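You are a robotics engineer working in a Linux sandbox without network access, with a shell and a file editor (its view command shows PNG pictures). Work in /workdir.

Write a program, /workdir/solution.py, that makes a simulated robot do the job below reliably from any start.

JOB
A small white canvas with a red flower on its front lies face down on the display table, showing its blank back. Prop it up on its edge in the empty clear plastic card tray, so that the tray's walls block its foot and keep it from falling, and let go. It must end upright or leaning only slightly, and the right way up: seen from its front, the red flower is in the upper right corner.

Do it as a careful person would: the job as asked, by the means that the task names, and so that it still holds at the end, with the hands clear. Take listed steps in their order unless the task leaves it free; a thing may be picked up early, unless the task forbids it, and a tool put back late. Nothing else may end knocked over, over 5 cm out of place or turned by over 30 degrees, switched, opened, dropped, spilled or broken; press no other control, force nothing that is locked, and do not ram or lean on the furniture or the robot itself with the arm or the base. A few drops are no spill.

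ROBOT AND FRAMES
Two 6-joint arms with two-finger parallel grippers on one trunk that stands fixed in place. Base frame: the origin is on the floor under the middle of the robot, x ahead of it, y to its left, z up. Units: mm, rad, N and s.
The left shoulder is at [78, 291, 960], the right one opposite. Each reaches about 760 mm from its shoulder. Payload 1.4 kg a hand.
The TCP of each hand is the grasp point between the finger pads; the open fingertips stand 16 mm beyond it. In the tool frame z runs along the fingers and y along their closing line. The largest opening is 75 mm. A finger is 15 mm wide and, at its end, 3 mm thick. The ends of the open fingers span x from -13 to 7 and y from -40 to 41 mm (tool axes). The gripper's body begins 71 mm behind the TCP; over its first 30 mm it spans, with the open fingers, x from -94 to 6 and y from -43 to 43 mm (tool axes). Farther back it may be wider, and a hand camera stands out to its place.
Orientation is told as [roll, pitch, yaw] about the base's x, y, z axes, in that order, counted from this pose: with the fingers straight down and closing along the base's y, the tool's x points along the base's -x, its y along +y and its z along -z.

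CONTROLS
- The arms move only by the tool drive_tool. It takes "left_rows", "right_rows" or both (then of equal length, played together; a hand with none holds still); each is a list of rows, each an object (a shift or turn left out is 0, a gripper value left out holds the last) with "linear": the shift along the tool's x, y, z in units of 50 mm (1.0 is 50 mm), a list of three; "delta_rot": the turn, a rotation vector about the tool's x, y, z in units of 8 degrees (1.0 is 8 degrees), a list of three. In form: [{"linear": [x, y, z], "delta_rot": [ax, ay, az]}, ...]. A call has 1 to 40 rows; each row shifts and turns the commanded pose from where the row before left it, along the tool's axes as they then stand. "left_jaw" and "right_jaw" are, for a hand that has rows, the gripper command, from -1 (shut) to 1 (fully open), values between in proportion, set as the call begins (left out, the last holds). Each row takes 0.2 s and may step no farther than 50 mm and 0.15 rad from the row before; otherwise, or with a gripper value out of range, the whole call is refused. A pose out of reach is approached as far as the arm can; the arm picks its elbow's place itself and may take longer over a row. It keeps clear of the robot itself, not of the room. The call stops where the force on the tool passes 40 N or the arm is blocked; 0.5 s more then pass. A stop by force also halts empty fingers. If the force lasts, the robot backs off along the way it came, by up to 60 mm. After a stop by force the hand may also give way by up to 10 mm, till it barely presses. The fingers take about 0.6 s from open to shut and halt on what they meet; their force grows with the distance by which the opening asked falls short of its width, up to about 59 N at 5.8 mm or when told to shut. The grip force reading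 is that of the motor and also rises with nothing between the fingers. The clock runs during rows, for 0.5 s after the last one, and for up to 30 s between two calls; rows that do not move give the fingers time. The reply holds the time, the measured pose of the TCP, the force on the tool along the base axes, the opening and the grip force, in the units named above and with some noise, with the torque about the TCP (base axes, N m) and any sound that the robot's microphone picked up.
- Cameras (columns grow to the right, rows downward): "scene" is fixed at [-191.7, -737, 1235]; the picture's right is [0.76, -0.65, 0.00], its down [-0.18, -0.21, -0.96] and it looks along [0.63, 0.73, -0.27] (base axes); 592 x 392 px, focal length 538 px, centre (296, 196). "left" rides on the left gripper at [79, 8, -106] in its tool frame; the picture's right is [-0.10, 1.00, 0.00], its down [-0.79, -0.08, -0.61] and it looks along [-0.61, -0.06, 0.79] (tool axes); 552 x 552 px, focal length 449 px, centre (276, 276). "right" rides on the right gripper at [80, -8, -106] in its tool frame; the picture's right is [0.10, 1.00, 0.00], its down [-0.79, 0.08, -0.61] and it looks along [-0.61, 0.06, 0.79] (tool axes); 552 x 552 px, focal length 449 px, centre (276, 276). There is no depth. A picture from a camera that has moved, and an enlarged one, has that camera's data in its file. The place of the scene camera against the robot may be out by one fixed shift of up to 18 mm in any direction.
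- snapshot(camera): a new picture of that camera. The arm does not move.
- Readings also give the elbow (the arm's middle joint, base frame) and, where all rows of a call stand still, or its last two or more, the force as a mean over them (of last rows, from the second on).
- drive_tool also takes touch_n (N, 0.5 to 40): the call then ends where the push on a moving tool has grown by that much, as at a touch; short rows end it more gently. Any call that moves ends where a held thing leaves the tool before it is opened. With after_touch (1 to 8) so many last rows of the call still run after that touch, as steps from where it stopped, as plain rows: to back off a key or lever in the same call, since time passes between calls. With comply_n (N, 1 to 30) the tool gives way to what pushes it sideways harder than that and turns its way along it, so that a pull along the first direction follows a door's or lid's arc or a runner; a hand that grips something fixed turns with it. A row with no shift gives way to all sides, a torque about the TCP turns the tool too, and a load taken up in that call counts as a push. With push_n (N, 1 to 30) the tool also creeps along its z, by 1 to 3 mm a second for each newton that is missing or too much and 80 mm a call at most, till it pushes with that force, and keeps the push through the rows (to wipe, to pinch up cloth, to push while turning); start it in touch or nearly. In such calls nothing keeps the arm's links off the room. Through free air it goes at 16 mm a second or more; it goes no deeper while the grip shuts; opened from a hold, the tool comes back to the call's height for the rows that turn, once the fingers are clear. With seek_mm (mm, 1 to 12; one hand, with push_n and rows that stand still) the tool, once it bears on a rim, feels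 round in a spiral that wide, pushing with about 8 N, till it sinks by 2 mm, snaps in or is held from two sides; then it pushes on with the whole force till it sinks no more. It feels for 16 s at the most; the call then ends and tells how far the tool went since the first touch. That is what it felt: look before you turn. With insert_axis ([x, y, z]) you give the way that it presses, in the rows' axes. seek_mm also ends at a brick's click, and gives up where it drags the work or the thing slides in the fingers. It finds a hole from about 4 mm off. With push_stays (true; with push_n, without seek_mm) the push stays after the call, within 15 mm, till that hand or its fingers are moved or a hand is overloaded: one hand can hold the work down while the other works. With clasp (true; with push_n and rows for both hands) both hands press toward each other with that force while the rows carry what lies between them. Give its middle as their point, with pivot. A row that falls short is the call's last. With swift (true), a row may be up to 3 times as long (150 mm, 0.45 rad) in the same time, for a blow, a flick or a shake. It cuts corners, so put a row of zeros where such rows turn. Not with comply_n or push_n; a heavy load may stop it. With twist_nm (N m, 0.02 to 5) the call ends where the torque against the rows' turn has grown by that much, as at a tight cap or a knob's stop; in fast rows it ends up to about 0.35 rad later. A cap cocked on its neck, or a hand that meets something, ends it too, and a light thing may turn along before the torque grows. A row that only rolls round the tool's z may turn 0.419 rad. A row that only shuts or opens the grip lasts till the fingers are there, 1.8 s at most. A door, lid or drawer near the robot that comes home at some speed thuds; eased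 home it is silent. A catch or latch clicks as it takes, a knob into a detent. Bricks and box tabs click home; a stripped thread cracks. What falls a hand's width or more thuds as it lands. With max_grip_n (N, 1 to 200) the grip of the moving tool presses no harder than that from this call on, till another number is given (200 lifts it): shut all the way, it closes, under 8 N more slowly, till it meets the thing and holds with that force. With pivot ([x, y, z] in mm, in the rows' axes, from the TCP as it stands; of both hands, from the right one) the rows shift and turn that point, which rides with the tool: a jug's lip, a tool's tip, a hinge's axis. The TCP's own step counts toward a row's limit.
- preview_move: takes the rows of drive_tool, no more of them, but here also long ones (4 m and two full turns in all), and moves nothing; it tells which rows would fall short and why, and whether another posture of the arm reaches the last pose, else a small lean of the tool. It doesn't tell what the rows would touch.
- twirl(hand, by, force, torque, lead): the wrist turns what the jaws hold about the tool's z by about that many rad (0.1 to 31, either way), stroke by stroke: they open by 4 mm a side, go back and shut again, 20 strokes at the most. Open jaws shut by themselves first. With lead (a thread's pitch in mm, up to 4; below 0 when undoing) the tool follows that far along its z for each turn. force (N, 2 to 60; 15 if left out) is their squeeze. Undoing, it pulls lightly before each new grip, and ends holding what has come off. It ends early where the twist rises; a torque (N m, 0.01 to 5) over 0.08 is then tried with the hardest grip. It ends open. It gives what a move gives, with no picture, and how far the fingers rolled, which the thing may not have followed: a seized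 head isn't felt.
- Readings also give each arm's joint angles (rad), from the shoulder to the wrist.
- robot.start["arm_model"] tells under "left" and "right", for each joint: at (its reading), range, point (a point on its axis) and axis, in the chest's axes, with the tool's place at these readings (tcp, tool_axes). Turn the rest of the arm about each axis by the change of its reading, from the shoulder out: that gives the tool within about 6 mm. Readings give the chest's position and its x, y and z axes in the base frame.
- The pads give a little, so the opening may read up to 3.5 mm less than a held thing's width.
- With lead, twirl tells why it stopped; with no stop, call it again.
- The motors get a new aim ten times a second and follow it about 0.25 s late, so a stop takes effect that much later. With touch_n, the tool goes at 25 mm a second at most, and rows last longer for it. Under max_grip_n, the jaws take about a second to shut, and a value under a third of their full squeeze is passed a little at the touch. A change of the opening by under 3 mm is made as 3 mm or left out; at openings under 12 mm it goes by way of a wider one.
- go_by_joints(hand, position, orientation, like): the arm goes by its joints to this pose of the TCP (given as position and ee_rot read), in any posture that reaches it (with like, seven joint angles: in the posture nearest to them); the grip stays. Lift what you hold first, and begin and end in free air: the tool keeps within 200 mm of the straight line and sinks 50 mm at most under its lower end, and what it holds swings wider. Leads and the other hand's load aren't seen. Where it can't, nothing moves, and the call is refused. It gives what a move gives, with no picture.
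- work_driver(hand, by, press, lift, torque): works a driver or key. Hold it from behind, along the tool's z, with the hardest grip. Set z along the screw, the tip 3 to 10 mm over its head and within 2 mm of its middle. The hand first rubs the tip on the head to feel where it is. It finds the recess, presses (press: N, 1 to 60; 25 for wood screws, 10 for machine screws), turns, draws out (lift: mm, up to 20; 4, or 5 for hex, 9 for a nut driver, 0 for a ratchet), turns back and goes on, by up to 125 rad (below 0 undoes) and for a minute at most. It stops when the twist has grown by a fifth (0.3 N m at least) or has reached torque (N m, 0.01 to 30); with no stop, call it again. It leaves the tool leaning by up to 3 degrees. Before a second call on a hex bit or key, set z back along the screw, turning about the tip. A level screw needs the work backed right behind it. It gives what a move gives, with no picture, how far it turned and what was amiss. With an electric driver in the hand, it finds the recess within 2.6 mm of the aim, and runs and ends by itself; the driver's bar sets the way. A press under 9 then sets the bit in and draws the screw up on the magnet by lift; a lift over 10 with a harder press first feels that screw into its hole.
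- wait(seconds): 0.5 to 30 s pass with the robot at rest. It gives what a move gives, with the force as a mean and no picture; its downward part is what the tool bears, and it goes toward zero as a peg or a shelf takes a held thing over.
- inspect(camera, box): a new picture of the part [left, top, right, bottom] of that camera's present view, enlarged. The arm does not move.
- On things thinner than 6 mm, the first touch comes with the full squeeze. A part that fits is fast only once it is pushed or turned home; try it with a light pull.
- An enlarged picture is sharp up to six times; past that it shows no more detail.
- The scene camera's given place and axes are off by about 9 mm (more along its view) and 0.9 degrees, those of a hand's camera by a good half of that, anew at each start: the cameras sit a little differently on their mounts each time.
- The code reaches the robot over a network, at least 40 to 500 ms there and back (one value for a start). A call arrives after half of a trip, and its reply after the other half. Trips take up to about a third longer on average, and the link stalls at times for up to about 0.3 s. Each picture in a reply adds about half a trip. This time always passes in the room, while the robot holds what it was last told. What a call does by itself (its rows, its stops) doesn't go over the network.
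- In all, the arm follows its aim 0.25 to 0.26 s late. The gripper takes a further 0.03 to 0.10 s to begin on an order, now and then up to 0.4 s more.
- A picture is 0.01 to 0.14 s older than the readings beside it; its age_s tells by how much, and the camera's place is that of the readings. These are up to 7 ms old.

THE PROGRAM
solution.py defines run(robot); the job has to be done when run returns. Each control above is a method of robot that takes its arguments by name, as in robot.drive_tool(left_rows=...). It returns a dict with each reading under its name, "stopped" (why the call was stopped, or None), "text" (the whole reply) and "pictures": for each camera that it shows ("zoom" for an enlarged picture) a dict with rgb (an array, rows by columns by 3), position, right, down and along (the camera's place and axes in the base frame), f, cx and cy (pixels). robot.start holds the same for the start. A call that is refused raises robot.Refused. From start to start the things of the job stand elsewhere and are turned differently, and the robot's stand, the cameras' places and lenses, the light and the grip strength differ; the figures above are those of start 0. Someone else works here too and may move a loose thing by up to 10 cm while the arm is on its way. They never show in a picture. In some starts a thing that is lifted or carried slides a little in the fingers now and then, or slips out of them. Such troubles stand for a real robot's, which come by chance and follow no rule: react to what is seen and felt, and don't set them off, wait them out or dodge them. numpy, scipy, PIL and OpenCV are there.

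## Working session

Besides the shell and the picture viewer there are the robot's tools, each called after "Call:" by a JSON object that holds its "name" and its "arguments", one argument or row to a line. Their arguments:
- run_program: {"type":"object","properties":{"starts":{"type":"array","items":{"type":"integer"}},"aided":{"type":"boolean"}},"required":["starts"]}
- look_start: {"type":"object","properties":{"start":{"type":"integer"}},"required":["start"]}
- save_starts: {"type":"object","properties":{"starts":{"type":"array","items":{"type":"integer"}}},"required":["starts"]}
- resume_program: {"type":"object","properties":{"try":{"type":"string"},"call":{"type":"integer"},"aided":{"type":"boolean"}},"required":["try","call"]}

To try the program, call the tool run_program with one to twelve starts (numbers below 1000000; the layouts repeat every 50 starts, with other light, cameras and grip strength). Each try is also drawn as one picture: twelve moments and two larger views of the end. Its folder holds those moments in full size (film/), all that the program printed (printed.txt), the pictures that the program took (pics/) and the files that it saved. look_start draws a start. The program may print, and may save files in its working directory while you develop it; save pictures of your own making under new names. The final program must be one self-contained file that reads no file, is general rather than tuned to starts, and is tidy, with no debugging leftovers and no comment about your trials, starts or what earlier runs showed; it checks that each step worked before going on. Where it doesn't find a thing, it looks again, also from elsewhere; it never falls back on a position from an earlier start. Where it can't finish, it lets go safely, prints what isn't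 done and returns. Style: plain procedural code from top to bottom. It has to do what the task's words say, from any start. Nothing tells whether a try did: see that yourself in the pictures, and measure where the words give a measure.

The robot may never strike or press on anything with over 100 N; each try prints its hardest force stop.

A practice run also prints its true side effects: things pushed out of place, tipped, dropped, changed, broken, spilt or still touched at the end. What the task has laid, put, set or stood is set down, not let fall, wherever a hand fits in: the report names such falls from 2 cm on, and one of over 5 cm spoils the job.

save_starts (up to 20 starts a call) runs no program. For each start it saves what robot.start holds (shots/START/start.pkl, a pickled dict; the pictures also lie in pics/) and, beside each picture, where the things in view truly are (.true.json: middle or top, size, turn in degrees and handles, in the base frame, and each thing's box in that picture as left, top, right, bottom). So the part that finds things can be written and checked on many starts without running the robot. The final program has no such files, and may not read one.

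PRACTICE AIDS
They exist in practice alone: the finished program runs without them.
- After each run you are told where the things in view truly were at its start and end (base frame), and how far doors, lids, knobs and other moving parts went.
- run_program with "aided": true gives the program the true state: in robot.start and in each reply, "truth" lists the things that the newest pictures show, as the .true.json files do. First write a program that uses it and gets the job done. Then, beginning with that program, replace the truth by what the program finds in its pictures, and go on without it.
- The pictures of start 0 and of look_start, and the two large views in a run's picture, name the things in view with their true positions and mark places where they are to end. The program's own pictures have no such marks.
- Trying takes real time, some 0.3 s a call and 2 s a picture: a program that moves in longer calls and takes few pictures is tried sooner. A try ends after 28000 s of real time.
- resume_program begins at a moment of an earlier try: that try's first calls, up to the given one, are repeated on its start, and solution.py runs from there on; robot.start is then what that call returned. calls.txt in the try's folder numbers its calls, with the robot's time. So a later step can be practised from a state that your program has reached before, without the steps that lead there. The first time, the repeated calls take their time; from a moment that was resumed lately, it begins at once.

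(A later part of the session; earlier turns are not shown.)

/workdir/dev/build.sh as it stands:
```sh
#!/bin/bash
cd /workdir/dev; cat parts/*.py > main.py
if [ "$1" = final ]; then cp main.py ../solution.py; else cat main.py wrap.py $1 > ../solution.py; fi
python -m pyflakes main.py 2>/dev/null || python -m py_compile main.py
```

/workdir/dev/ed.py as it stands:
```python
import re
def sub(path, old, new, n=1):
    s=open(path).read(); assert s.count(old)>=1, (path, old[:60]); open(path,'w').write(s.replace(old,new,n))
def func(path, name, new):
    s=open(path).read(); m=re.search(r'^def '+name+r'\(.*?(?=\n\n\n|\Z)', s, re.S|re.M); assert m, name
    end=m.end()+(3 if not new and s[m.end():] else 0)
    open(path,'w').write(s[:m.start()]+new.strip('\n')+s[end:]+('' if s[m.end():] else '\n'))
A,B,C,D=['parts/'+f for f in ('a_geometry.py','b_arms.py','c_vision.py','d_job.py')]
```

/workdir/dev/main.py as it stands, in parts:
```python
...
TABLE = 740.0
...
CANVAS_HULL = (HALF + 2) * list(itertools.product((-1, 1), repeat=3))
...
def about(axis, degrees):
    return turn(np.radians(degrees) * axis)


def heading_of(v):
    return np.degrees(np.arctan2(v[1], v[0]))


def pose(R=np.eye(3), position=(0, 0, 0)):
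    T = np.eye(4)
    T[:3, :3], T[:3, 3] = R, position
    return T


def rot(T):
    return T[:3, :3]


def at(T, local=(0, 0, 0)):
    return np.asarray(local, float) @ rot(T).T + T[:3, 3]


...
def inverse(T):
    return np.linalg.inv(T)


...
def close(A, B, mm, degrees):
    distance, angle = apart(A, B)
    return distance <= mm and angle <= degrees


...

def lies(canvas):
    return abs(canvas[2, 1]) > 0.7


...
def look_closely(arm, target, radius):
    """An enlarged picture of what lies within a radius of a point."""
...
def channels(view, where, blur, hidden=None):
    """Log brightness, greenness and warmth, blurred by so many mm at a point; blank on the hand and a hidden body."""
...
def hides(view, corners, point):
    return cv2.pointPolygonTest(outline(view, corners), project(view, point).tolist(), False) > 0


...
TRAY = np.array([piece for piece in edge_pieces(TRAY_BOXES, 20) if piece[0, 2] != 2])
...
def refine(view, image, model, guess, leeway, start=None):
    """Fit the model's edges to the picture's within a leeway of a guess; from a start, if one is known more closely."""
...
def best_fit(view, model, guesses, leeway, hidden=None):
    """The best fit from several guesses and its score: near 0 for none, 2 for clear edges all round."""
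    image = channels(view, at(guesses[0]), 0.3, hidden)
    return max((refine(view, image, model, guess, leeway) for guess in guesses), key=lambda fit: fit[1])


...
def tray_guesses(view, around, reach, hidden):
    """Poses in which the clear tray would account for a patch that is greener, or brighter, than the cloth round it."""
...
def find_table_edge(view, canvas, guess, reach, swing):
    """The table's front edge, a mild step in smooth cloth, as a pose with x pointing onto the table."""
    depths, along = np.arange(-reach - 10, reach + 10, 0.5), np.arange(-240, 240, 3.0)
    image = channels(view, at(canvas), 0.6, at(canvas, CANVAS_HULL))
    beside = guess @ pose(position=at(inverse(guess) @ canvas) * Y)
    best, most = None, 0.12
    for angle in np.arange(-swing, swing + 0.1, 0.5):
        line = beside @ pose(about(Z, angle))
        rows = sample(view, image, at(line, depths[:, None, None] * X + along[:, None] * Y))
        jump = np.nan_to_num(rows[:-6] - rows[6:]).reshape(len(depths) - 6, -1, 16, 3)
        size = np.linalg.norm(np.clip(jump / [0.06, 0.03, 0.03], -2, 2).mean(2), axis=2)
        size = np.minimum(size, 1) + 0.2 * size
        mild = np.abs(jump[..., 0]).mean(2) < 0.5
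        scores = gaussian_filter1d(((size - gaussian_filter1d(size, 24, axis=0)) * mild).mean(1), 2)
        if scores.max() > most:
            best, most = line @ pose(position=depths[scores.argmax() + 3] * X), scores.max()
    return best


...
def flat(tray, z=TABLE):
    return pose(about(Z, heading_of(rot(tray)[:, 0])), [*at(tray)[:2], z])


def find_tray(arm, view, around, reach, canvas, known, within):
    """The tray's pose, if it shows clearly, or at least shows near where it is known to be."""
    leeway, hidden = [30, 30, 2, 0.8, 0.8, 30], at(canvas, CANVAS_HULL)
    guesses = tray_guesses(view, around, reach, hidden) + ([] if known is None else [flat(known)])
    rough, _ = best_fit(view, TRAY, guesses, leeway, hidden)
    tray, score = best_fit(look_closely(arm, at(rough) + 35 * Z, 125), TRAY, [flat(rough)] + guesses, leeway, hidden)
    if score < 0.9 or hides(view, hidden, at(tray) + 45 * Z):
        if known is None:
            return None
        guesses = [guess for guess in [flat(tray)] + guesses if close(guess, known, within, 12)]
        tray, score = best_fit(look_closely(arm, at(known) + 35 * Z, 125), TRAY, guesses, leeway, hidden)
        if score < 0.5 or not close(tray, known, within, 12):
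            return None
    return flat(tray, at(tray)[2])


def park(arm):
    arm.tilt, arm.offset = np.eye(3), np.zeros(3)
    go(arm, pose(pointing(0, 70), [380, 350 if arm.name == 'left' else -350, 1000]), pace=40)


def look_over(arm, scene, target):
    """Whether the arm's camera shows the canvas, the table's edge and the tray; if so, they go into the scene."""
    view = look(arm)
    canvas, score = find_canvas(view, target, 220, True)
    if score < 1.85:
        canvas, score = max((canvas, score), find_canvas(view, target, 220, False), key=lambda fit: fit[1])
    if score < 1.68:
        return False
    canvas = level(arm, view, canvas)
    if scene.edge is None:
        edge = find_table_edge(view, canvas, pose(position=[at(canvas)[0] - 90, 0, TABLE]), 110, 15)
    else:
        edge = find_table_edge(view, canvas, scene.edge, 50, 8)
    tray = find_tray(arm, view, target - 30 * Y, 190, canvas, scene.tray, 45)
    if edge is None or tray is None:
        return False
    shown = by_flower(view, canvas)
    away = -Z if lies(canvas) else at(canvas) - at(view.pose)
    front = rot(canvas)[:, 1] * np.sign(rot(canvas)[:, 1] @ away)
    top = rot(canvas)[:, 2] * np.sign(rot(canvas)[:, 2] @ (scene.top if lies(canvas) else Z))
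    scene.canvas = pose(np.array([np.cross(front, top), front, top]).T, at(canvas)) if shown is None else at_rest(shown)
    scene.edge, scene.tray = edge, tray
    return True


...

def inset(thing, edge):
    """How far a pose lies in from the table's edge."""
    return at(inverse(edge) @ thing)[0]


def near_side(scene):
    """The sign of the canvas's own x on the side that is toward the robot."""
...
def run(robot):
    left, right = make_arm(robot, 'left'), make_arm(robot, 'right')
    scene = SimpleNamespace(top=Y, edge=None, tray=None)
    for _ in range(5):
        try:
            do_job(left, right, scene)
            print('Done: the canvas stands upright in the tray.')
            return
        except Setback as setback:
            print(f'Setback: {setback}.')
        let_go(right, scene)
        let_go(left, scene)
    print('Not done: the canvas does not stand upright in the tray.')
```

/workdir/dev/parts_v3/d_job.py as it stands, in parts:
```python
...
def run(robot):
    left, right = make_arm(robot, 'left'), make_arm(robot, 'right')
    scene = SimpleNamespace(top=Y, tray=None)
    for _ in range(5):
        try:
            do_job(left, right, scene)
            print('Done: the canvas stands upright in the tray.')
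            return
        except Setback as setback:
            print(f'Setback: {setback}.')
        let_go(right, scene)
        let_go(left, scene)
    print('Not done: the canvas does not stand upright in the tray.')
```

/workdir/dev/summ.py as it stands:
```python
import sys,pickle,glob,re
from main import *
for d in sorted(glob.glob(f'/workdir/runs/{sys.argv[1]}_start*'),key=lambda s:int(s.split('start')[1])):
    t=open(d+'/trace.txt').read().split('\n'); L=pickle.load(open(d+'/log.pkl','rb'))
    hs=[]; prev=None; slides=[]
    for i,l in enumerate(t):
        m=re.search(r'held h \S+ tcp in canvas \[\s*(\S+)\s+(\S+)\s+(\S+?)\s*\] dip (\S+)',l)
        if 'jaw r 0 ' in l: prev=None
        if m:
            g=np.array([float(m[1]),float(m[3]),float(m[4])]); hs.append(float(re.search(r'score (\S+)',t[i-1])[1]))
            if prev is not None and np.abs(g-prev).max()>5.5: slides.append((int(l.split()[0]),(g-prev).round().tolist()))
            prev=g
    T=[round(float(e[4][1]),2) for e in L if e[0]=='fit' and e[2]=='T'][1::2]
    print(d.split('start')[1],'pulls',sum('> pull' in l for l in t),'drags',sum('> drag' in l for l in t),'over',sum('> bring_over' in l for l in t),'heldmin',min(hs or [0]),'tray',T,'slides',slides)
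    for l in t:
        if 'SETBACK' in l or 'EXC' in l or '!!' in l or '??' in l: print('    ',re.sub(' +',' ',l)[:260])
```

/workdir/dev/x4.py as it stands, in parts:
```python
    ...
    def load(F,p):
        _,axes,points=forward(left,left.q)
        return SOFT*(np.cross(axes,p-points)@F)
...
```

```bash
cd /workdir/dev; cat > k18.py <<'E'
import sys,pickle,glob,os,re
from main import *
part=int(sys.argv[1]); k=0
for d in sorted(glob.glob('/workdir/runs/0[34]*_start*'),reverse=True):
    if not os.path.exists(d+'/log.pkl') or int(d.split('/')[-1][:3]) not in (38,39,46,49): continue
    k+=1
    if k%2!=part: continue
    L=pickle.load(open(d+'/log.pkl','rb'))
    for e in L:
        if e[0]!='fit' or e[2]!='T' or e[3].f<600 or 'T' not in e[6] or e[4][1]<0.45: continue
        v=e[3]; v.blind=getattr(v,'blind',[]); T=e[6]['T']; C=e[6]['C']
        fit=flat(e[4][0]); dy=(heading_of(fit[:3,0])-T['yaw']+180)%360-180
        if 12<abs(dy)<168 or np.linalg.norm(at(fit)[:2]-(T.get('centre') or T['top'])[:2])>45: continue
        image=channels(v,at(fit),0.3,e[8]); lw=[30,30,2,0.8,0.8,30]
        a=refine(v,image,TRAY,fit,lw); b=refine(v,image,TRAY,flat(a[0])@pose(about(Z,180)),lw)
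        if abs(dy)>90: a,b=b,a
        intray=np.linalg.norm(np.array(C['centre'][:2])-(T.get('centre') or T['top'])[:2])<30 and C['centre'][2]<850
        print('in' if intray else 'survey' if at(v.pose)[1]<200 else 'watch',d.split('/')[-1],e[1],'%.2f true %.2f flipped %.2f'%(a[1]-b[1],a[1],b[1]),'WASFLIPPED' if abs(dy)>90 else '',flush=True)
E
(python k18.py 0 > /tmp/k18_0.txt & python k18.py 1 > /tmp/k18_1.txt; wait); for k in survey watch in; do cat /tmp/k18_?.txt | grep -c ^$k; cat /tmp/k18_?.txt | grep ^$k | sort -k4,4n | head -7; echo; done; grep -h WAS /tmp/k18_?.txt
```

```text
44
survey 049_start219 24 -0.00 true 0.94 flipped 0.94 WASFLIPPED
survey 049_start219 106 0.03 true 1.00 flipped 0.97 
survey 049_start219 4 0.03 true 0.89 flipped 0.86 
survey 039_start133 109 0.08 true 1.01 flipped 0.92 WASFLIPPED
survey 046_start206 4 0.09 true 1.03 flipped 0.95 
survey 049_start219 8 0.09 true 1.10 flipped 1.02 
survey 038_start109 4 0.10 true 1.23 flipped 1.13 

108
watch 049_start200 64 0.09 true 0.70 flipped 0.61 
watch 049_start200 29 0.11 true 0.80 flipped 0.69 
watch 038_start100 20 0.12 true 1.11 flipped 0.99 
watch 049_start200 30 0.12 true 0.77 flipped 0.65 
watch 038_start100 50 0.13 true 1.06 flipped 0.93 
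watch 046_start211 105 0.14 true 0.57 flipped 0.43 
watch 046_start211 106 0.14 true 0.51 flipped 0.37 

45
in 049_start215 82 -0.20 true 0.54 flipped 0.74 
in 046_start216 88 -0.15 true 0.57 flipped 0.72 
in 049_start219 166 -0.13 true 0.58 flipped 0.71 
in 049_start213 81 -0.12 true 0.36 flipped 0.48 
in 049_start219 165 -0.11 true 0.51 flipped 0.62 
in 046_start211 173 -0.10 true 0.54 flipped 0.64 WASFLIPPED
in 038_start103 249 -0.07 true 0.96 flipped 1.02 WASFLIPPED

in 046_start211 173 -0.10 true 0.54 flipped 0.64 WASFLIPPED
survey 049_start219 24 -0.00 true 0.94 flipped 0.94 WASFLIPPED
watch 049_start219 93 0.16 true 0.77 flipped 0.61 WASFLIPPED
in 046_start228 84 -0.04 true 0.50 flipped 0.54 WASFLIPPED
in 046_start216 87 -0.03 true 0.55 flipped 0.58 WASFLIPPED
in 046_start208 85 -0.02 true 0.64 flipped 0.65 WASFLIPPED
survey 039_start133 109 0.08 true 1.01 flipped 0.92 WASFLIPPED
in 038_start106 153 0.02 true 0.49 flipped 0.48 WASFLIPPED
in 038_start103 249 -0.07 true 0.96 flipped 1.02 WASFLIPPED
```

```bash
cd /workdir/dev; cat > /tmp/e.py <<'E'
import sys; sys.path.insert(0,'/workdir/dev')
from ed import *
func(D,'flat','''def both_ways(tray):
    """A tray's pose set flat on the table, and the same turned half round."""
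    return [pose(about(Z, heading_of(rot(tray)[:, 0]) + angle), [*at(tray)[:2], TABLE]) for angle in (0, 180)]
''')
func(D,'find_tray','''def find_tray(arm, view, around, reach, canvas, known, within):
    """The tray's pose, if it shows clearly, or at least shows near where it is known to be."""
    leeway, hidden = [30, 30, 2, 0.8, 0.8, 30], at(canvas, CANVAS_HULL)
    places = [] if known is None else both_ways(known)

    def is_near(tray):
        return any(close(tray, place, within, 12) for place in places)

    guesses = tray_guesses(view, around, reach, hidden) + places
    rough, _ = best_fit(view, TRAY, guesses, leeway, hidden)
    zoom = look_closely(arm, at(rough) + 35 * Z, 125)
    tray, score = best_fit(zoom, TRAY, both_ways(rough) + guesses, leeway, hidden)
    if score < 0.9 or hides(view, hidden, at(tray) + 45 * Z):
        if known is None:
            return None
        zoom = look_closely(arm, at(known) + 35 * Z, 125)
        tray, score = best_fit(zoom, TRAY, list(filter(is_near, both_ways(tray) + guesses)), leeway, hidden)
        if score < 0.5 or not is_near(tray):
            return None
    return pose(rot(both_ways(tray)[0]), at(tray))
''')
sub(D,'''    if scene.edge is None:
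        edge = find_table_edge(view, canvas, pose(position=[at(canvas)[0] - 90, 0, TABLE]), 110, 15)
    else:
        edge = find_table_edge(view, canvas, scene.edge, 50, 8)
''','''    edge = find_table_edge(view, canvas, pose(position=[at(canvas)[0] - 100, 0, TABLE]), 100, 15)
''')
sub(D,"scene = SimpleNamespace(top=Y, edge=None, tray=None)","scene = SimpleNamespace(top=Y, tray=None)")
sub(C,'''    """The table's front edge, a mild step in smooth cloth, as a pose with x pointing onto the table."""''',
'''    """The table's edge in front of the canvas, a mild step in smooth cloth, as a pose with x pointing onto the table."""''')
sub(C,"best, most = None, 0.12","best, most = None, 0.18")
sub(C,'''        if scores.max() > most:
''','''        scores[depths[3:-3] > inset(canvas, line) - 5] = 0
        if scores.max() > most:
''')
sub(D,'''def inset(thing, edge):
    """How far a pose lies in from the table's edge."""
    return at(inverse(edge) @ thing)[0]


''','')
sub(A,'''def lies(canvas):''','''def inset(thing, edge):
    """How far a pose lies in from the table's edge."""
    return at(inverse(edge) @ thing)[0]


def lies(canvas):''')
E
python /tmp/e.py; ./build.sh; grep -n "flat(" main.py; awk 'length>120' main.py | wc -l; awk 'length>120 {print length": "$0}' main.py | cut -c1-60
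```

```text
6
122:     """The ray, in the camera's axes, to the point of a
121:     """The table's edge in front of the canvas, a mild 
123:         options = [viewpoint(arm, target, distance, hea
122:     """Post the camera to the left, where it sees the w
124:         fits += [fit_canvas(view, slid(arm, angle, drop
121:     """Grips for the way into the tray, the best first:
```

Call:
{"name": "run_program", "arguments": {
  "starts": [219,220,221,222,223,224,226,227,229,230,231,232],
  "aided": true
}}

```text
start 219: the program ran to its end; ended at 181 s after 84 calls; force stops 0; side effects: none; picture: runs/050_start219/film.png
truly, at the start (base frame, mm): red flower canvas middle [593.0, 31.0, 752.0], turned 180.0 degrees; right card tray top [634.0, -125.0, 742.0], turned -174.0 degrees; wire flower middle [580.0, 466.0, 771.0], turned -102.0 degrees; black loop flower middle [614.0, -363.0, 836.0], turned -89.0 degrees; contact card bundle middle [611.0, -239.0, 773.0], turned -104.0 degrees; picture sign middle [664.0, -252.0, 826.0], turned -104.0 degrees; business card stand middle [611.0, -239.0, 760.0], turned -104.0 degrees; right acrylic card tray middle [634.0, -125.0, 785.0], turned -174.0 degrees; potted scarlet roses middle [635.0, 559.0, 813.0], turned -90.0 degrees; wire flower middle [630.0, 369.0, 762.0], turned -90.0 degrees
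truly, at the end (base frame, mm): red flower canvas middle [634.0, -118.0, 804.0], turned -174.0 degrees; right card tray top [632.0, -124.0, 742.0], turned -174.0 degrees; workshop flyer pad middle [693.0, 202.0, 887.0], turned -95.0 degrees; clipboard middle [696.0, 202.0, 889.0], turned -95.0 degrees; black loop flower middle [614.0, -363.0, 836.0], turned -89.0 degrees; clipboard clip middle [738.0, 199.0, 1015.0], turned to -1.1 degrees (shut -3.0, open 25.0); wire easel middle [709.0, 201.0, 834.0], turned -95.0 degrees; contact card bundle middle [611.0, -239.0, 773.0], turned -104.0 degrees; small clear bottle middle [634.0, -388.0, 789.0], turned -90.0 degrees; picture sign middle [664.0, -252.0, 826.0], turned -104.0 degrees; business card stand middle [611.0, -239.0, 760.0], turned -104.0 degrees; mixed rose bunch middle [773.0, -366.0, 955.0], turned -90.0 degrees; teal flower card middle [849.0, 381.0, 867.0], turned -90.0 degrees; right acrylic card tray middle [632.0, -124.0, 785.0], turned -174.0 degrees; card spinner carousel middle [895.0, 409.0, 1022.0], turned to 0.0 degrees (shut 0.0, open 360.0); gold-necked bottle middle [776.0, -386.0, 869.0], turned -90.0 degrees
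truly, parts that move: clipboard clip turns from -3 (shut) to 25 (open) degrees: -1.1 at the start, -1.1 to -1.1 on the way, -1.1 at the end; card spinner carousel turns from 0 (shut) to 360 (open) degrees: 0 at the start, 0 to 0 on the way, 0 at the end
Done: the canvas stands upright in the tray.

start 220: the program ran to its end; ended at 160 s after 84 calls; force stops 0; side effects: none; picture: runs/050_start220/film.png
truly, at the start (base frame, mm): red flower canvas middle [593.0, 31.0, 752.0], turned 180.0 degrees; right card tray top [633.0, -89.0, 742.0], turned -3.0 degrees; wire flower middle [580.0, 466.0, 771.0], turned -102.0 degrees; black loop flower middle [614.0, -363.0, 836.0], turned -89.0 degrees; contact card bundle middle [611.0, -239.0, 773.0], turned -104.0 degrees; picture sign middle [664.0, -252.0, 826.0], turned -104.0 degrees; business card stand middle [611.0, -239.0, 760.0], turned -104.0 degrees; right acrylic card tray middle [633.0, -89.0, 785.0], turned -3.0 degrees; potted scarlet roses middle [635.0, 559.0, 813.0], turned -90.0 degrees; wire flower middle [630.0, 369.0, 762.0], turned -90.0 degrees
truly, at the end (base frame, mm): red flower canvas middle [634.0, -89.0, 804.0], turned 178.0 degrees; right card tray top [632.0, -89.0, 742.0], turned -2.0 degrees; workshop flyer pad middle [693.0, 202.0, 887.0], turned -95.0 degrees; clipboard middle [696.0, 202.0, 889.0], turned -95.0 degrees; clipboard clip middle [738.0, 199.0, 1015.0], turned to -1.1 degrees (shut -3.0, open 25.0); black loop flower middle [614.0, -363.0, 836.0], turned -89.0 degrees; wire flower middle [630.0, 369.0, 762.0], turned -90.0 degrees; wire easel middle [709.0, 201.0, 834.0], turned -95.0 degrees; green flower card middle [825.0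, 439.0, 1019.0], turned -90.0 degrees; contact card bundle middle [611.0, -239.0, 773.0], turned -104.0 degrees; picture sign middle [664.0, -252.0, 826.0], turned -104.0 degrees; small clear bottle middle [634.0, -388.0, 789.0], turned -90.0 degrees; business card stand middle [611.0, -239.0, 760.0], turned -104.0 degrees; pink flower card middle [849.0, 381.0, 1107.0], turned -90.0 degrees; green and yellow flower card middle [904.0, 333.0, 1019.0], turned 30.0 degrees; mixed rose bunch middle [773.0, -366.0, 955.0], turned -90.0 degrees
truly, parts that move: clipboard clip turns from -3 (shut) to 25 (open) degrees: -1.1 at the start, -1.1 to -1.1 on the way, -1.1 at the end; card spinner carousel turns from 0 (shut) to 360 (open) degrees: 0 at the start, 0 to 0 on the way, 0 at the end
Done: the canvas stands upright in the tray.

start 221: the program ran to its end; ended at 167 s after 73 calls; force stops 0; side effects: none; picture: runs/050_start221/film.png
truly, at the start (base frame, mm): red flower canvas middle [593.0, 31.0, 752.0], turned 180.0 degrees; right card tray top [634.0, -110.0, 742.0], turned 151.0 degrees; black loop flower middle [614.0, -363.0, 836.0], turned -89.0 degrees; contact card bundle middle [611.0, -239.0, 773.0], turned -104.0 degrees; picture sign middle [664.0, -252.0, 826.0], turned -104.0 degrees; business card stand middle [611.0, -239.0, 760.0], turned -104.0 degrees; right acrylic card tray middle [634.0, -110.0, 785.0], turned 151.0 degrees; small clear bottle middle [634.0, -388.0, 789.0], turned -90.0 degrees
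truly, at the end (base frame, mm): red flower canvas middle [635.0, -106.0, 804.0], turned 152.0 degrees; right card tray top [631.0, -108.0, 742.0], turned 152.0 degrees; workshop flyer pad middle [693.0, 202.0, 887.0], turned -95.0 degrees; clipboard middle [696.0, 202.0, 889.0], turned -95.0 degrees; clipboard clip middle [738.0, 199.0, 1015.0], turned to -1.1 degrees (shut -3.0, open 25.0); black loop flower middle [614.0, -363.0, 836.0], turned -89.0 degrees; wire easel middle [709.0, 201.0, 834.0], turned -95.0 degrees; contact card bundle middle [611.0, -239.0, 773.0], turned -104.0 degrees; picture sign middle [664.0, -252.0, 826.0], turned -104.0 degrees; small clear bottle middle [634.0, -388.0, 789.0], turned -90.0 degrees; business card stand middle [611.0, -239.0, 760.0], turned -104.0 degrees; mixed rose bunch middle [773.0, -366.0, 955.0], turned -90.0 degrees; right acrylic card tray middle [631.0, -108.0, 785.0], turned 152.0 degrees; gold-necked bottle middle [776.0, -386.0, 869.0], turned -90.0 degrees
truly, parts that move: clipboard clip turns from -3 (shut) to 25 (open) degrees: -1.1 at the start, -1.1 to -1.1 on the way, -1.1 at the end; card spinner carousel turns from 0 (shut) to 360 (open) degrees: 0 at the start, 0 to 0 on the way, 0 at the end
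Done: the canvas stands upright in the tray.

start 222: the program ran to its end; ended at 169 s after 82 calls; force stops 0; side effects: none; picture: runs/050_start222/film.png
truly, at the start (base frame, mm): red flower canvas middle [593.0, 31.0, 752.0], turned 180.0 degrees; right card tray top [602.0, -112.0, 742.0], turned 8.0 degrees; black loop flower middle [614.0, -363.0, 836.0], turned -89.0 degrees; contact card bundle middle [611.0, -239.0, 773.0], turned -104.0 degrees; right acrylic card tray middle [602.0, -112.0, 785.0], turned 8.0 degrees; picture sign middle [664.0, -252.0, 826.0], turned -104.0 degrees; business card stand middle [611.0, -239.0, 760.0], turned -104.0 degrees; small clear bottle middle [634.0, -388.0, 789.0], turned -90.0 degrees
truly, at the end (base frame, mm): red flower canvas middle [604.0, -116.0, 804.0], turned -172.0 degrees; right card tray top [600.0, -113.0, 742.0], turned 8.0 degrees; black loop flower middle [614.0, -363.0, 836.0], turned -89.0 degrees; workshop flyer pad middle [693.0, 202.0, 887.0], turned -95.0 degrees; clipboard middle [696.0, 202.0, 889.0], turned -95.0 degrees; clipboard clip middle [738.0, 199.0, 1015.0], turned to -1.1 degrees (shut -3.0, open 25.0); wire easel middle [709.0, 201.0, 834.0], turned -95.0 degrees; small clear bottle middle [634.0, -388.0, 789.0], turned -90.0 degrees; contact card bundle middle [611.0, -239.0, 773.0], turned -104.0 degrees; picture sign middle [664.0, -252.0, 826.0], turned -104.0 degrees; business card stand middle [611.0, -239.0, 760.0], turned -104.0 degrees; mixed rose bunch middle [773.0, -366.0, 955.0], turned -90.0 degrees; right acrylic card tray middle [600.0, -113.0, 785.0], turned 8.0 degrees; gold-necked bottle middle [776.0, -386.0, 869.0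], turned -90.0 degrees
truly, parts that move: clipboard clip turns from -3 (shut) to 25 (open) degrees: -1.1 at the start, -1.1 to -1.1 on the way, -1.1 at the end
Done: the canvas stands upright in the tray.

start 223: the program ran to its end; ended at 174 s after 82 calls; force stops 0; side effects: none; picture: runs/050_start223/film.png
truly, at the start (base frame, mm): red flower canvas middle [593.0, 31.0, 752.0], turned 180.0 degrees; right card tray top [607.0, -97.0, 742.0], turned 178.0 degrees; right acrylic card tray middle [607.0, -97.0, 785.0], turned 178.0 degrees; contact card bundle middle [611.0, -239.0, 773.0], turned -104.0 degrees; picture sign middle [664.0, -252.0, 826.0], turned -104.0 degrees; business card stand middle [611.0, -239.0, 760.0], turned -104.0 degrees; workshop flyer pad middle [693.0, 202.0, 887.0], turned -95.0 degrees; clipboard middle [697.0, 202.0, 889.0], turned -95.0 degrees; clipboard clip middle [738.0, 199.0, 1015.0], turned to -1.1 degrees (shut -3.0, open 25.0); wire easel middle [709.0, 201.0, 834.0], turned -95.0 degrees
truly, at the end (base frame, mm): red flower canvas middle [607.0, -89.0, 804.0], turned 176.0 degrees; right card tray top [603.0, -96.0, 742.0], turned 176.0 degrees; black loop flower middle [614.0, -363.0, 836.0], turned -89.0 degrees; workshop flyer pad middle [693.0, 202.0, 887.0], turned -95.0 degrees; clipboard middle [696.0, 202.0, 889.0], turned -95.0 degrees; clipboard clip middle [738.0, 199.0, 1015.0], turned to -1.1 degrees (shut -3.0, open 25.0); wire easel middle [709.0, 201.0, 834.0], turned -95.0 degrees; contact card bundle middle [611.0, -239.0, 773.0], turned -104.0 degrees; picture sign middle [664.0, -252.0, 826.0], turned -104.0 degrees; small clear bottle middle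 [634.0, -388.0, 789.0], turned -90.0 degrees; business card stand middle [611.0, -239.0, 760.0], turned -104.0 degrees; mixed rose bunch middle [773.0, -366.0, 955.0], turned -90.0 degrees; right acrylic card tray middle [603.0, -96.0, 785.0], turned 176.0 degrees; gold-necked bottle middle [776.0, -386.0, 869.0], turned -90.0 degrees
truly, parts that move: clipboard clip turns from -3 (shut) to 25 (open) degrees: -1.1 at the start, -1.1 to -1.1 on the way, -1.1 at the end; card spinner carousel turns from 0 (shut) to 360 (open) degrees: 0 at the start, 0 to 0 on the way, 0 at the end
Done: the canvas stands upright in the tray.

start 224: the program ran to its end; ended at 164 s after 82 calls; force stops 0; side effects: none; picture: runs/050_start224/film.png
truly, at the start (base frame, mm): red flower canvas middle [593.0, 31.0, 752.0], turned 180.0 degrees; right card tray top [619.0, -92.0, 742.0], turned -10.0 degrees; contact card bundle middle [611.0, -239.0, 773.0], turned -104.0 degrees; black loop flower middle [614.0, -363.0, 836.0], turned -89.0 degrees; right acrylic card tray middle [619.0, -92.0, 785.0], turned -10.0 degrees; workshop flyer pad middle [693.0, 202.0, 887.0], turned -95.0 degrees; picture sign middle [664.0, -252.0, 826.0], turned -104.0 degrees; clipboard middle [697.0, 202.0, 889.0], turned -95.0 degrees; business card stand middle [611.0, -239.0, 760.0], turned -104.0 degrees; clipboard clip middle [738.0, 199.0, 1015.0], turned to -1.1 degrees (shut -3.0, open 25.0); wire easel middle [709.0, 201.0, 834.0], turned -95.0 degrees
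truly, at the end (base frame, mm): red flower canvas middle [617.0, -89.0, 804.0], turned 171.0 degrees; right card tray top [614.0, -90.0, 742.0], turned -10.0 degrees; black loop flower middle [614.0, -363.0, 836.0], turned -89.0 degrees; workshop flyer pad middle [693.0, 202.0, 887.0], turned -95.0 degrees; clipboard middle [696.0, 202.0, 889.0], turned -95.0 degrees; clipboard clip middle [738.0, 199.0, 1015.0], turned to -1.1 degrees (shut -3.0, open 25.0); wire flower middle [630.0, 369.0, 762.0], turned -90.0 degrees; wire flower middle [580.0, 466.0, 771.0], turned -102.0 degrees; wire easel middle [709.0, 201.0, 834.0], turned -95.0 degrees; contact card bundle middle [611.0, -239.0, 773.0], turned -104.0 degrees; picture sign middle [664.0, -252.0, 826.0], turned -104.0 degrees; small clear bottle middle [634.0, -388.0, 789.0], turned -90.0 degrees; green flower card middle [825.0, 439.0, 1019.0], turned -90.0 degrees; potted scarlet roses middle [635.0, 559.0, 813.0], turned -90.0 degrees; business card stand middle [611.0, -239.0, 760.0], turned -104.0 degrees; pink flower card middle [849.0, 381.0, 1107.0], turned -90.0 degrees
truly, parts that move: clipboard clip turns from -3 (shut) to 25 (open) degrees: -1.1 at the start, -1.1 to -1.1 on the way, -1.1 at the end; card spinner carousel turns from 0 (shut) to 360 (open) degrees: 0 at the start, 0 to 0 on the way, 0 at the end
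Done: the canvas stands upright in the tray.

start 226: the program ran to its end; ended at 191 s after 82 calls; force stops 0; side effects: none; picture: runs/050_start226/film.png
truly, at the start (base frame, mm): red flower canvas middle [593.0, 31.0, 752.0], turned 180.0 degrees; right card tray top [606.0, -112.0, 742.0], turned 157.0 degrees; right acrylic card tray middle [606.0, -112.0, 785.0], turned 157.0 degrees; wire flower middle [580.0, 466.0, 771.0], turned -102.0 degrees; contact card bundle middle [611.0, -239.0, 773.0], turned -104.0 degrees; picture sign middle [664.0, -252.0, 826.0], turned -104.0 degrees; business card stand middle [611.0, -239.0, 760.0], turned -104.0 degrees; potted scarlet roses middle [635.0, 559.0, 813.0], turned -90.0 degrees; wire flower middle [630.0, 369.0, 762.0], turned -90.0 degrees
truly, at the end (base frame, mm): red flower canvas middle [607.0, -103.0, 804.0], turned 157.0 degrees; right card tray top [603.0, -108.0, 742.0], turned 157.0 degrees; workshop flyer pad middle [693.0, 202.0, 887.0], turned -95.0 degrees; clipboard middle [696.0, 202.0, 889.0], turned -95.0 degrees; clipboard clip middle [738.0, 199.0, 1015.0], turned to -1.1 degrees (shut -3.0, open 25.0); black loop flower middle [614.0, -363.0, 836.0], turned -89.0 degrees; wire easel middle [709.0, 201.0, 834.0], turned -95.0 degrees; small clear bottle middle [634.0, -388.0, 789.0], turned -90.0 degrees; contact card bundle middle [611.0, -239.0, 773.0], turned -104.0 degrees; picture sign middle [664.0, -252.0, 826.0], turned -104.0 degrees; potted scarlet roses middle [635.0, 559.0, 813.0], turned -90.0 degrees; business card stand middle [611.0, -239.0, 760.0], turned -104.0 degrees; pink flower card middle [849.0, 381.0, 1107.0], turned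 -90.0 degrees; mixed rose bunch middle [773.0, -366.0, 955.0], turned -90.0 degrees; green and yellow flower card middle [904.0, 333.0, 1019.0], turned 30.0 degrees; right acrylic card tray middle [603.0, -108.0, 785.0], turned 157.0 degrees
truly, parts that move: clipboard clip turns from -3 (shut) to 25 (open) degrees: -1.1 at the start, -1.1 to -1.1 on the way, -1.1 at the end; card spinner carousel turns from 0 (shut) to 360 (open) degrees: 0 at the start, 0 to 0 on the way, 0 at the end
Done: the canvas stands upright in the tray.

start 227: the program ran to its end; ended at 167 s after 95 calls; force stops 0; side effects: none; picture: runs/050_start227/film.png
truly, at the start (base frame, mm): red flower canvas middle [593.0, 31.0, 752.0], turned 180.0 degrees; right card tray top [622.0, -98.0, 742.0], turned 8.0 degrees; black loop flower middle [614.0, -363.0, 836.0], turned -89.0 degrees; contact card bundle middle [611.0, -239.0, 773.0], turned -104.0 degrees; workshop flyer pad middle [693.0, 202.0, 887.0], turned -95.0 degrees; picture sign middle [664.0, -252.0, 826.0], turned -104.0 degrees; right acrylic card tray middle [622.0, -98.0, 785.0], turned 8.0 degrees; business card stand middle [611.0, -239.0, 760.0], turned -104.0 degrees; clipboard middle [697.0, 202.0, 889.0], turned -95.0 degrees; clipboard clip middle [738.0, 199.0, 1015.0], turned to -1.1 degrees (shut -3.0, open 25.0); wire easel middle [709.0, 201.0, 834.0], turned -95.0 degrees
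truly, at the end (base frame, mm): red flower canvas middle [625.0, -103.0, 804.0], turned -171.0 degrees; right card tray top [622.0, -99.0, 742.0], turned 9.0 degrees; workshop flyer pad middle [693.0, 202.0, 887.0], turned -95.0 degrees; clipboard middle [696.0, 202.0, 889.0], turned -95.0 degrees; black loop flower middle [614.0, -363.0, 836.0], turned -89.0 degrees; clipboard clip middle [738.0, 199.0, 1015.0], turned to -1.1 degrees (shut -3.0, open 25.0); wire easel middle [709.0, 201.0, 834.0], turned -95.0 degrees; contact card bundle middle [611.0, -239.0, 773.0], turned -104.0 degrees; picture sign middle [664.0, -252.0, 826.0], turned -104.0 degrees; small clear bottle middle [634.0, -388.0, 789.0], turned -90.0 degrees; business card stand middle [611.0, -239.0, 760.0], turned -104.0 degrees; mixed rose bunch middle [773.0, -366.0, 955.0], turned -90.0 degrees; right acrylic card tray middle [622.0, -99.0, 785.0], turned 9.0 degrees; gold-necked bottle middle [776.0, -386.0, 869.0], turned -90.0 degrees
truly, parts that move: clipboard clip turns from -3 (shut) to 25 (open) degrees: -1.1 at the start, -1.1 to -1.1 on the way, -1.1 at the end
Setback: the canvas slid in the fingers.
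Done: the canvas stands upright in the tray.

start 229: the program ran to its end; ended at 201 s after 82 calls; force stops 0; side effects: none; picture: runs/050_start229/film.png
truly, at the start (base frame, mm): red flower canvas middle [643.0, 31.0, 752.0], turned 180.0 degrees; right card tray top [654.0, -106.0, 742.0], turned 170.0 degrees; right acrylic card tray middle [654.0, -106.0, 785.0], turned 170.0 degrees; contact card bundle middle [661.0, -239.0, 773.0], turned -104.0 degrees; black loop flower middle [664.0, -363.0, 836.0], turned -89.0 degrees; business card stand middle [661.0, -239.0, 760.0], turned -104.0 degrees; picture sign middle [714.0, -252.0, 826.0], turned -104.0 degrees; workshop flyer pad middle [743.0, 202.0, 887.0], turned -95.0 degrees
truly, at the end (base frame, mm): red flower canvas middle [654.0, -95.0, 804.0], turned 170.0 degrees; right card tray top [650.0, -103.0, 742.0], turned 170.0 degrees; workshop flyer pad middle [743.0, 202.0, 887.0], turned -95.0 degrees; clipboard middle [746.0, 202.0, 889.0], turned -95.0 degrees; clipboard clip middle [788.0, 199.0, 1015.0], turned to -1.1 degrees (shut -3.0, open 25.0); black loop flower middle [664.0, -363.0, 836.0], turned -89.0 degrees; wire easel middle [759.0, 201.0, 834.0], turned -95.0 degrees; contact card bundle middle [661.0, -239.0, 773.0], turned -104.0 degrees; small clear bottle middle [684.0, -388.0, 789.0], turned -90.0 degrees; picture sign middle [714.0, -252.0, 826.0], turned -104.0 degrees; business card stand middle [661.0, -239.0, 760.0], turned -104.0 degrees; right acrylic card tray middle [650.0, -103.0, 785.0], turned 170.0 degrees; mixed rose bunch middle [823.0, -366.0, 955.0], turned -90.0 degrees
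truly, parts that move: clipboard clip turns from -3 (shut) to 25 (open) degrees: -1.1 at the start, -1.1 to -1.1 on the way, -1.1 at the end; card spinner carousel turns from 0 (shut) to 360 (open) degrees: 0 at the start, 0 to 0 on the way, 0 at the end
Done: the canvas stands upright in the tray.

start 230: the program ran to its end; ended at 154 s after 76 calls; force stops 0; side effects: none; picture: runs/050_start230/film.png
truly, at the start (base frame, mm): red flower canvas middle [593.0, 81.0, 752.0], turned 180.0 degrees; right card tray top [630.0, -64.0, 742.0], turned 4.0 degrees; contact card bundle middle [611.0, -189.0, 773.0], turned -104.0 degrees; black loop flower middle [614.0, -313.0, 836.0], turned -89.0 degrees; right acrylic card tray middle [630.0, -64.0, 785.0], turned 4.0 degrees; picture sign middle [664.0, -202.0, 826.0], turned -104.0 degrees; business card stand middle [611.0, -189.0, 760.0], turned -104.0 degrees; workshop flyer pad middle [693.0, 252.0, 887.0], turned -95.0 degrees; clipboard middle [697.0, 252.0, 889.0], turned -95.0 degrees
truly, at the end (base frame, mm): red flower canvas middle [632.0, -66.0, 804.0], turned -176.0 degrees; right card tray top [629.0, -65.0, 742.0], turned 4.0 degrees; workshop flyer pad middle [693.0, 252.0, 887.0], turned -95.0 degrees; clipboard middle [696.0, 252.0, 889.0], turned -95.0 degrees; clipboard clip middle [738.0, 249.0, 1015.0], turned to -1.1 degrees (shut -3.0, open 25.0); black loop flower middle [614.0, -313.0, 836.0], turned -89.0 degrees; wire easel middle [709.0, 251.0, 834.0], turned -95.0 degrees; small clear bottle middle [634.0, -338.0, 789.0], turned -90.0 degrees; picture sign middle [664.0, -202.0, 826.0], turned -104.0 degrees; contact card bundle middle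 [611.0, -189.0, 773.0], turned -104.0 degrees; business card stand middle [611.0, -189.0, 760.0], turned -104.0 degrees; mixed rose bunch middle [773.0, -316.0, 955.0], turned -90.0 degrees; gold-necked bottle middle [776.0, -336.0, 869.0], turned -90.0 degrees
truly, parts that move: clipboard clip turns from -3 (shut) to 25 (open) degrees: -1.1 at the start, -1.1 to -1.1 on the way, -1.1 at the end
Done: the canvas stands upright in the tray.

start 231: the program ran to its end; ended at 135 s after 73 calls; force stops 0; side effects: none; picture: runs/050_start231/film.png
truly, at the start (base frame, mm): red flower canvas middle [643.0, 31.0, 752.0], turned 180.0 degrees; right card tray top [668.0, -119.0, 742.0], turned -14.0 degrees; black loop flower middle [664.0, -363.0, 836.0], turned -89.0 degrees; contact card bundle middle [661.0, -239.0, 773.0], turned -104.0 degrees; right acrylic card tray middle [668.0, -119.0, 785.0], turned -14.0 degrees; business card stand middle [661.0, -239.0, 760.0], turned -104.0 degrees; picture sign middle [714.0, -252.0, 826.0], turned -104.0 degrees
truly, at the end (base frame, mm): red flower canvas middle [666.0, -120.0, 804.0], turned 168.0 degrees; right card tray top [664.0, -117.0, 742.0], turned -13.0 degrees; workshop flyer pad middle [743.0, 202.0, 887.0], turned -95.0 degrees; clipboard middle [746.0, 202.0, 889.0], turned -95.0 degrees; clipboard clip middle [788.0, 199.0, 1015.0], turned to -1.1 degrees (shut -3.0, open 25.0); black loop flower middle [664.0, -363.0, 836.0], turned -89.0 degrees; wire easel middle [759.0, 201.0, 834.0], turned -95.0 degrees; contact card bundle middle [661.0, -239.0, 773.0], turned -104.0 degrees; small clear bottle middle [684.0, -388.0, 789.0], turned -90.0 degrees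; picture sign middle [714.0, -252.0, 826.0], turned -104.0 degrees; business card stand middle [661.0, -239.0, 760.0], turned -104.0 degrees; mixed rose bunch middle [823.0, -366.0, 955.0], turned -90.0 degrees; right acrylic card tray middle [664.0, -117.0, 785.0], turned -13.0 degrees
truly, parts that move: clipboard clip turns from -3 (shut) to 25 (open) degrees: -1.1 at the start, -1.1 to -1.1 on the way, -1.1 at the end
Done: the canvas stands upright in the tray.

start 232: the program ran to its end; ended at 201 s after 85 calls; force stops 0; side effects: none; picture: runs/050_start232/film.png
truly, at the start (base frame, mm): red flower canvas middle [592.0, -19.0, 752.0], turned 180.0 degrees; right card tray top [629.0, -162.0, 742.0], turned 160.0 degrees; right acrylic card tray middle [629.0, -162.0, 785.0], turned 160.0 degrees; contact card bundle middle [611.0, -289.0, 773.0], turned -104.0 degrees; black loop flower middle [614.0, -413.0, 836.0], turned -89.0 degrees; picture sign middle [664.0, -302.0, 826.0], turned -104.0 degrees; business card stand middle [611.0, -289.0, 760.0], turned -104.0 degrees; workshop flyer pad middle [693.0, 152.0, 887.0], turned -95.0 degrees
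truly, at the end (base frame, mm): red flower canvas middle [629.0, -156.0, 804.0], turned 161.0 degrees; right card tray top [625.0, -159.0, 742.0], turned 161.0 degrees; workshop flyer pad middle [693.0, 152.0, 887.0], turned -95.0 degrees; clipboard middle [696.0, 152.0, 889.0], turned -95.0 degrees; clipboard clip middle [738.0, 149.0, 1015.0], turned to -1.1 degrees (shut -3.0, open 25.0); black loop flower middle [614.0, -413.0, 836.0], turned -89.0 degrees; wire flower middle [630.0, 319.0, 762.0], turned -90.0 degrees; wire flower middle [580.0, 416.0, 771.0], turned -102.0 degrees; wire easel middle [709.0, 151.0, 834.0], turned -95.0 degrees; contact card bundle middle [611.0, -289.0, 773.0], turned -104.0 degrees; picture sign middle [664.0, -302.0, 826.0], turned -104.0 degrees; business card stand middle [611.0, -289.0, 760.0], turned -104.0 degrees; small clear bottle middle [634.0, -438.0, 789.0], turned -90.0 degrees; teal flower card middle [849.0, 331.0, 867.0], turned -90.0 degrees; right acrylic card tray middle [625.0, -159.0, 785.0], turned 161.0 degrees; mixed rose bunch middle [773.0, -416.0, 955.0], turned -90.0 degrees
truly, parts that move: clipboard clip turns from -3 (shut) to 25 (open) degrees: -1.1 at the start, -1.1 to -1.1 on the way, -1.1 at the end; card spinner carousel turns from 0 (shut) to 360 (open) degrees: 0 at the start, 0 to 0 on the way, 0 at the end
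Done: the canvas stands upright in the tray.
```

```bash
cd /workdir/dev; cat build.sh; wc -l parts/*.py; python summ.py 050 | head -60
```

```text
#!/bin/bash
cd /workdir/dev; cat parts/*.py > main.py
if [ "$1" = final ]; then cp main.py ../solution.py; else cat main.py wrap.py $1 > ../solution.py; fi
python -m pyflakes main.py 2>/dev/null || python -m py_compile main.py
  141 parts/a_geometry.py
  145 parts/b_arms.py
  275 parts/c_vision.py
  600 parts/d_job.py
 1161 total
219 pulls 2 drags 0 over 1 heldmin 1.67 tray [0.9, 0.8, 0.54, 0.78, 0.67] slides [(58, [11.0, -2.0, 0.0]), (72, [1.0, 11.0, -2.0])]
220 pulls 2 drags 0 over 1 heldmin 1.7 tray [1.24, 1.2, 1.1, 0.66] slides []
221 pulls 1 drags 0 over 1 heldmin 0.87 tray [1.58, 1.26, 1.23, 0.75] slides [(48, [-2.0, 8.0, -8.0]), (65, [-12.0, 5.0, 1.0])]
222 pulls 2 drags 0 over 1 heldmin 1.74 tray [1.28, 1.05, 0.92, 0.92] slides [(57, [-6.0, 0.0, 0.0])]
223 pulls 2 drags 0 over 1 heldmin 0.78 tray [1.26, 1.33, 1.31, 0.69] slides []
224 pulls 2 drags 0 over 1 heldmin 1.67 tray [1.2, 1.31, 1.25, 0.86] slides []
226 pulls 2 drags 0 over 1 heldmin 1.77 tray [1.24, 1.26, 1.23, 0.91] slides []
227 pulls 2 drags 0 over 1 heldmin 1.67 tray [1.16, 0.88, 0.6, 0.87, 0.79] slides [(69, [-2.0, 7.0, -4.0])]
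229 pulls 2 drags 0 over 1 heldmin 1.67 tray [1.25, 1.16, 1.12, 0.86] slides []
230 pulls 1 drags 0 over 1 heldmin 1.78 tray [1.11, 0.88, 0.96, 0.9, 0.75] slides []
231 pulls 1 drags 0 over 1 heldmin 1.76 tray [1.15, 1.24, 1.19, 0.97] slides []
232 pulls 2 drags 0 over 1 heldmin 1.72 tray [1.33, 1.42, 1.41, 0.79] slides []
```

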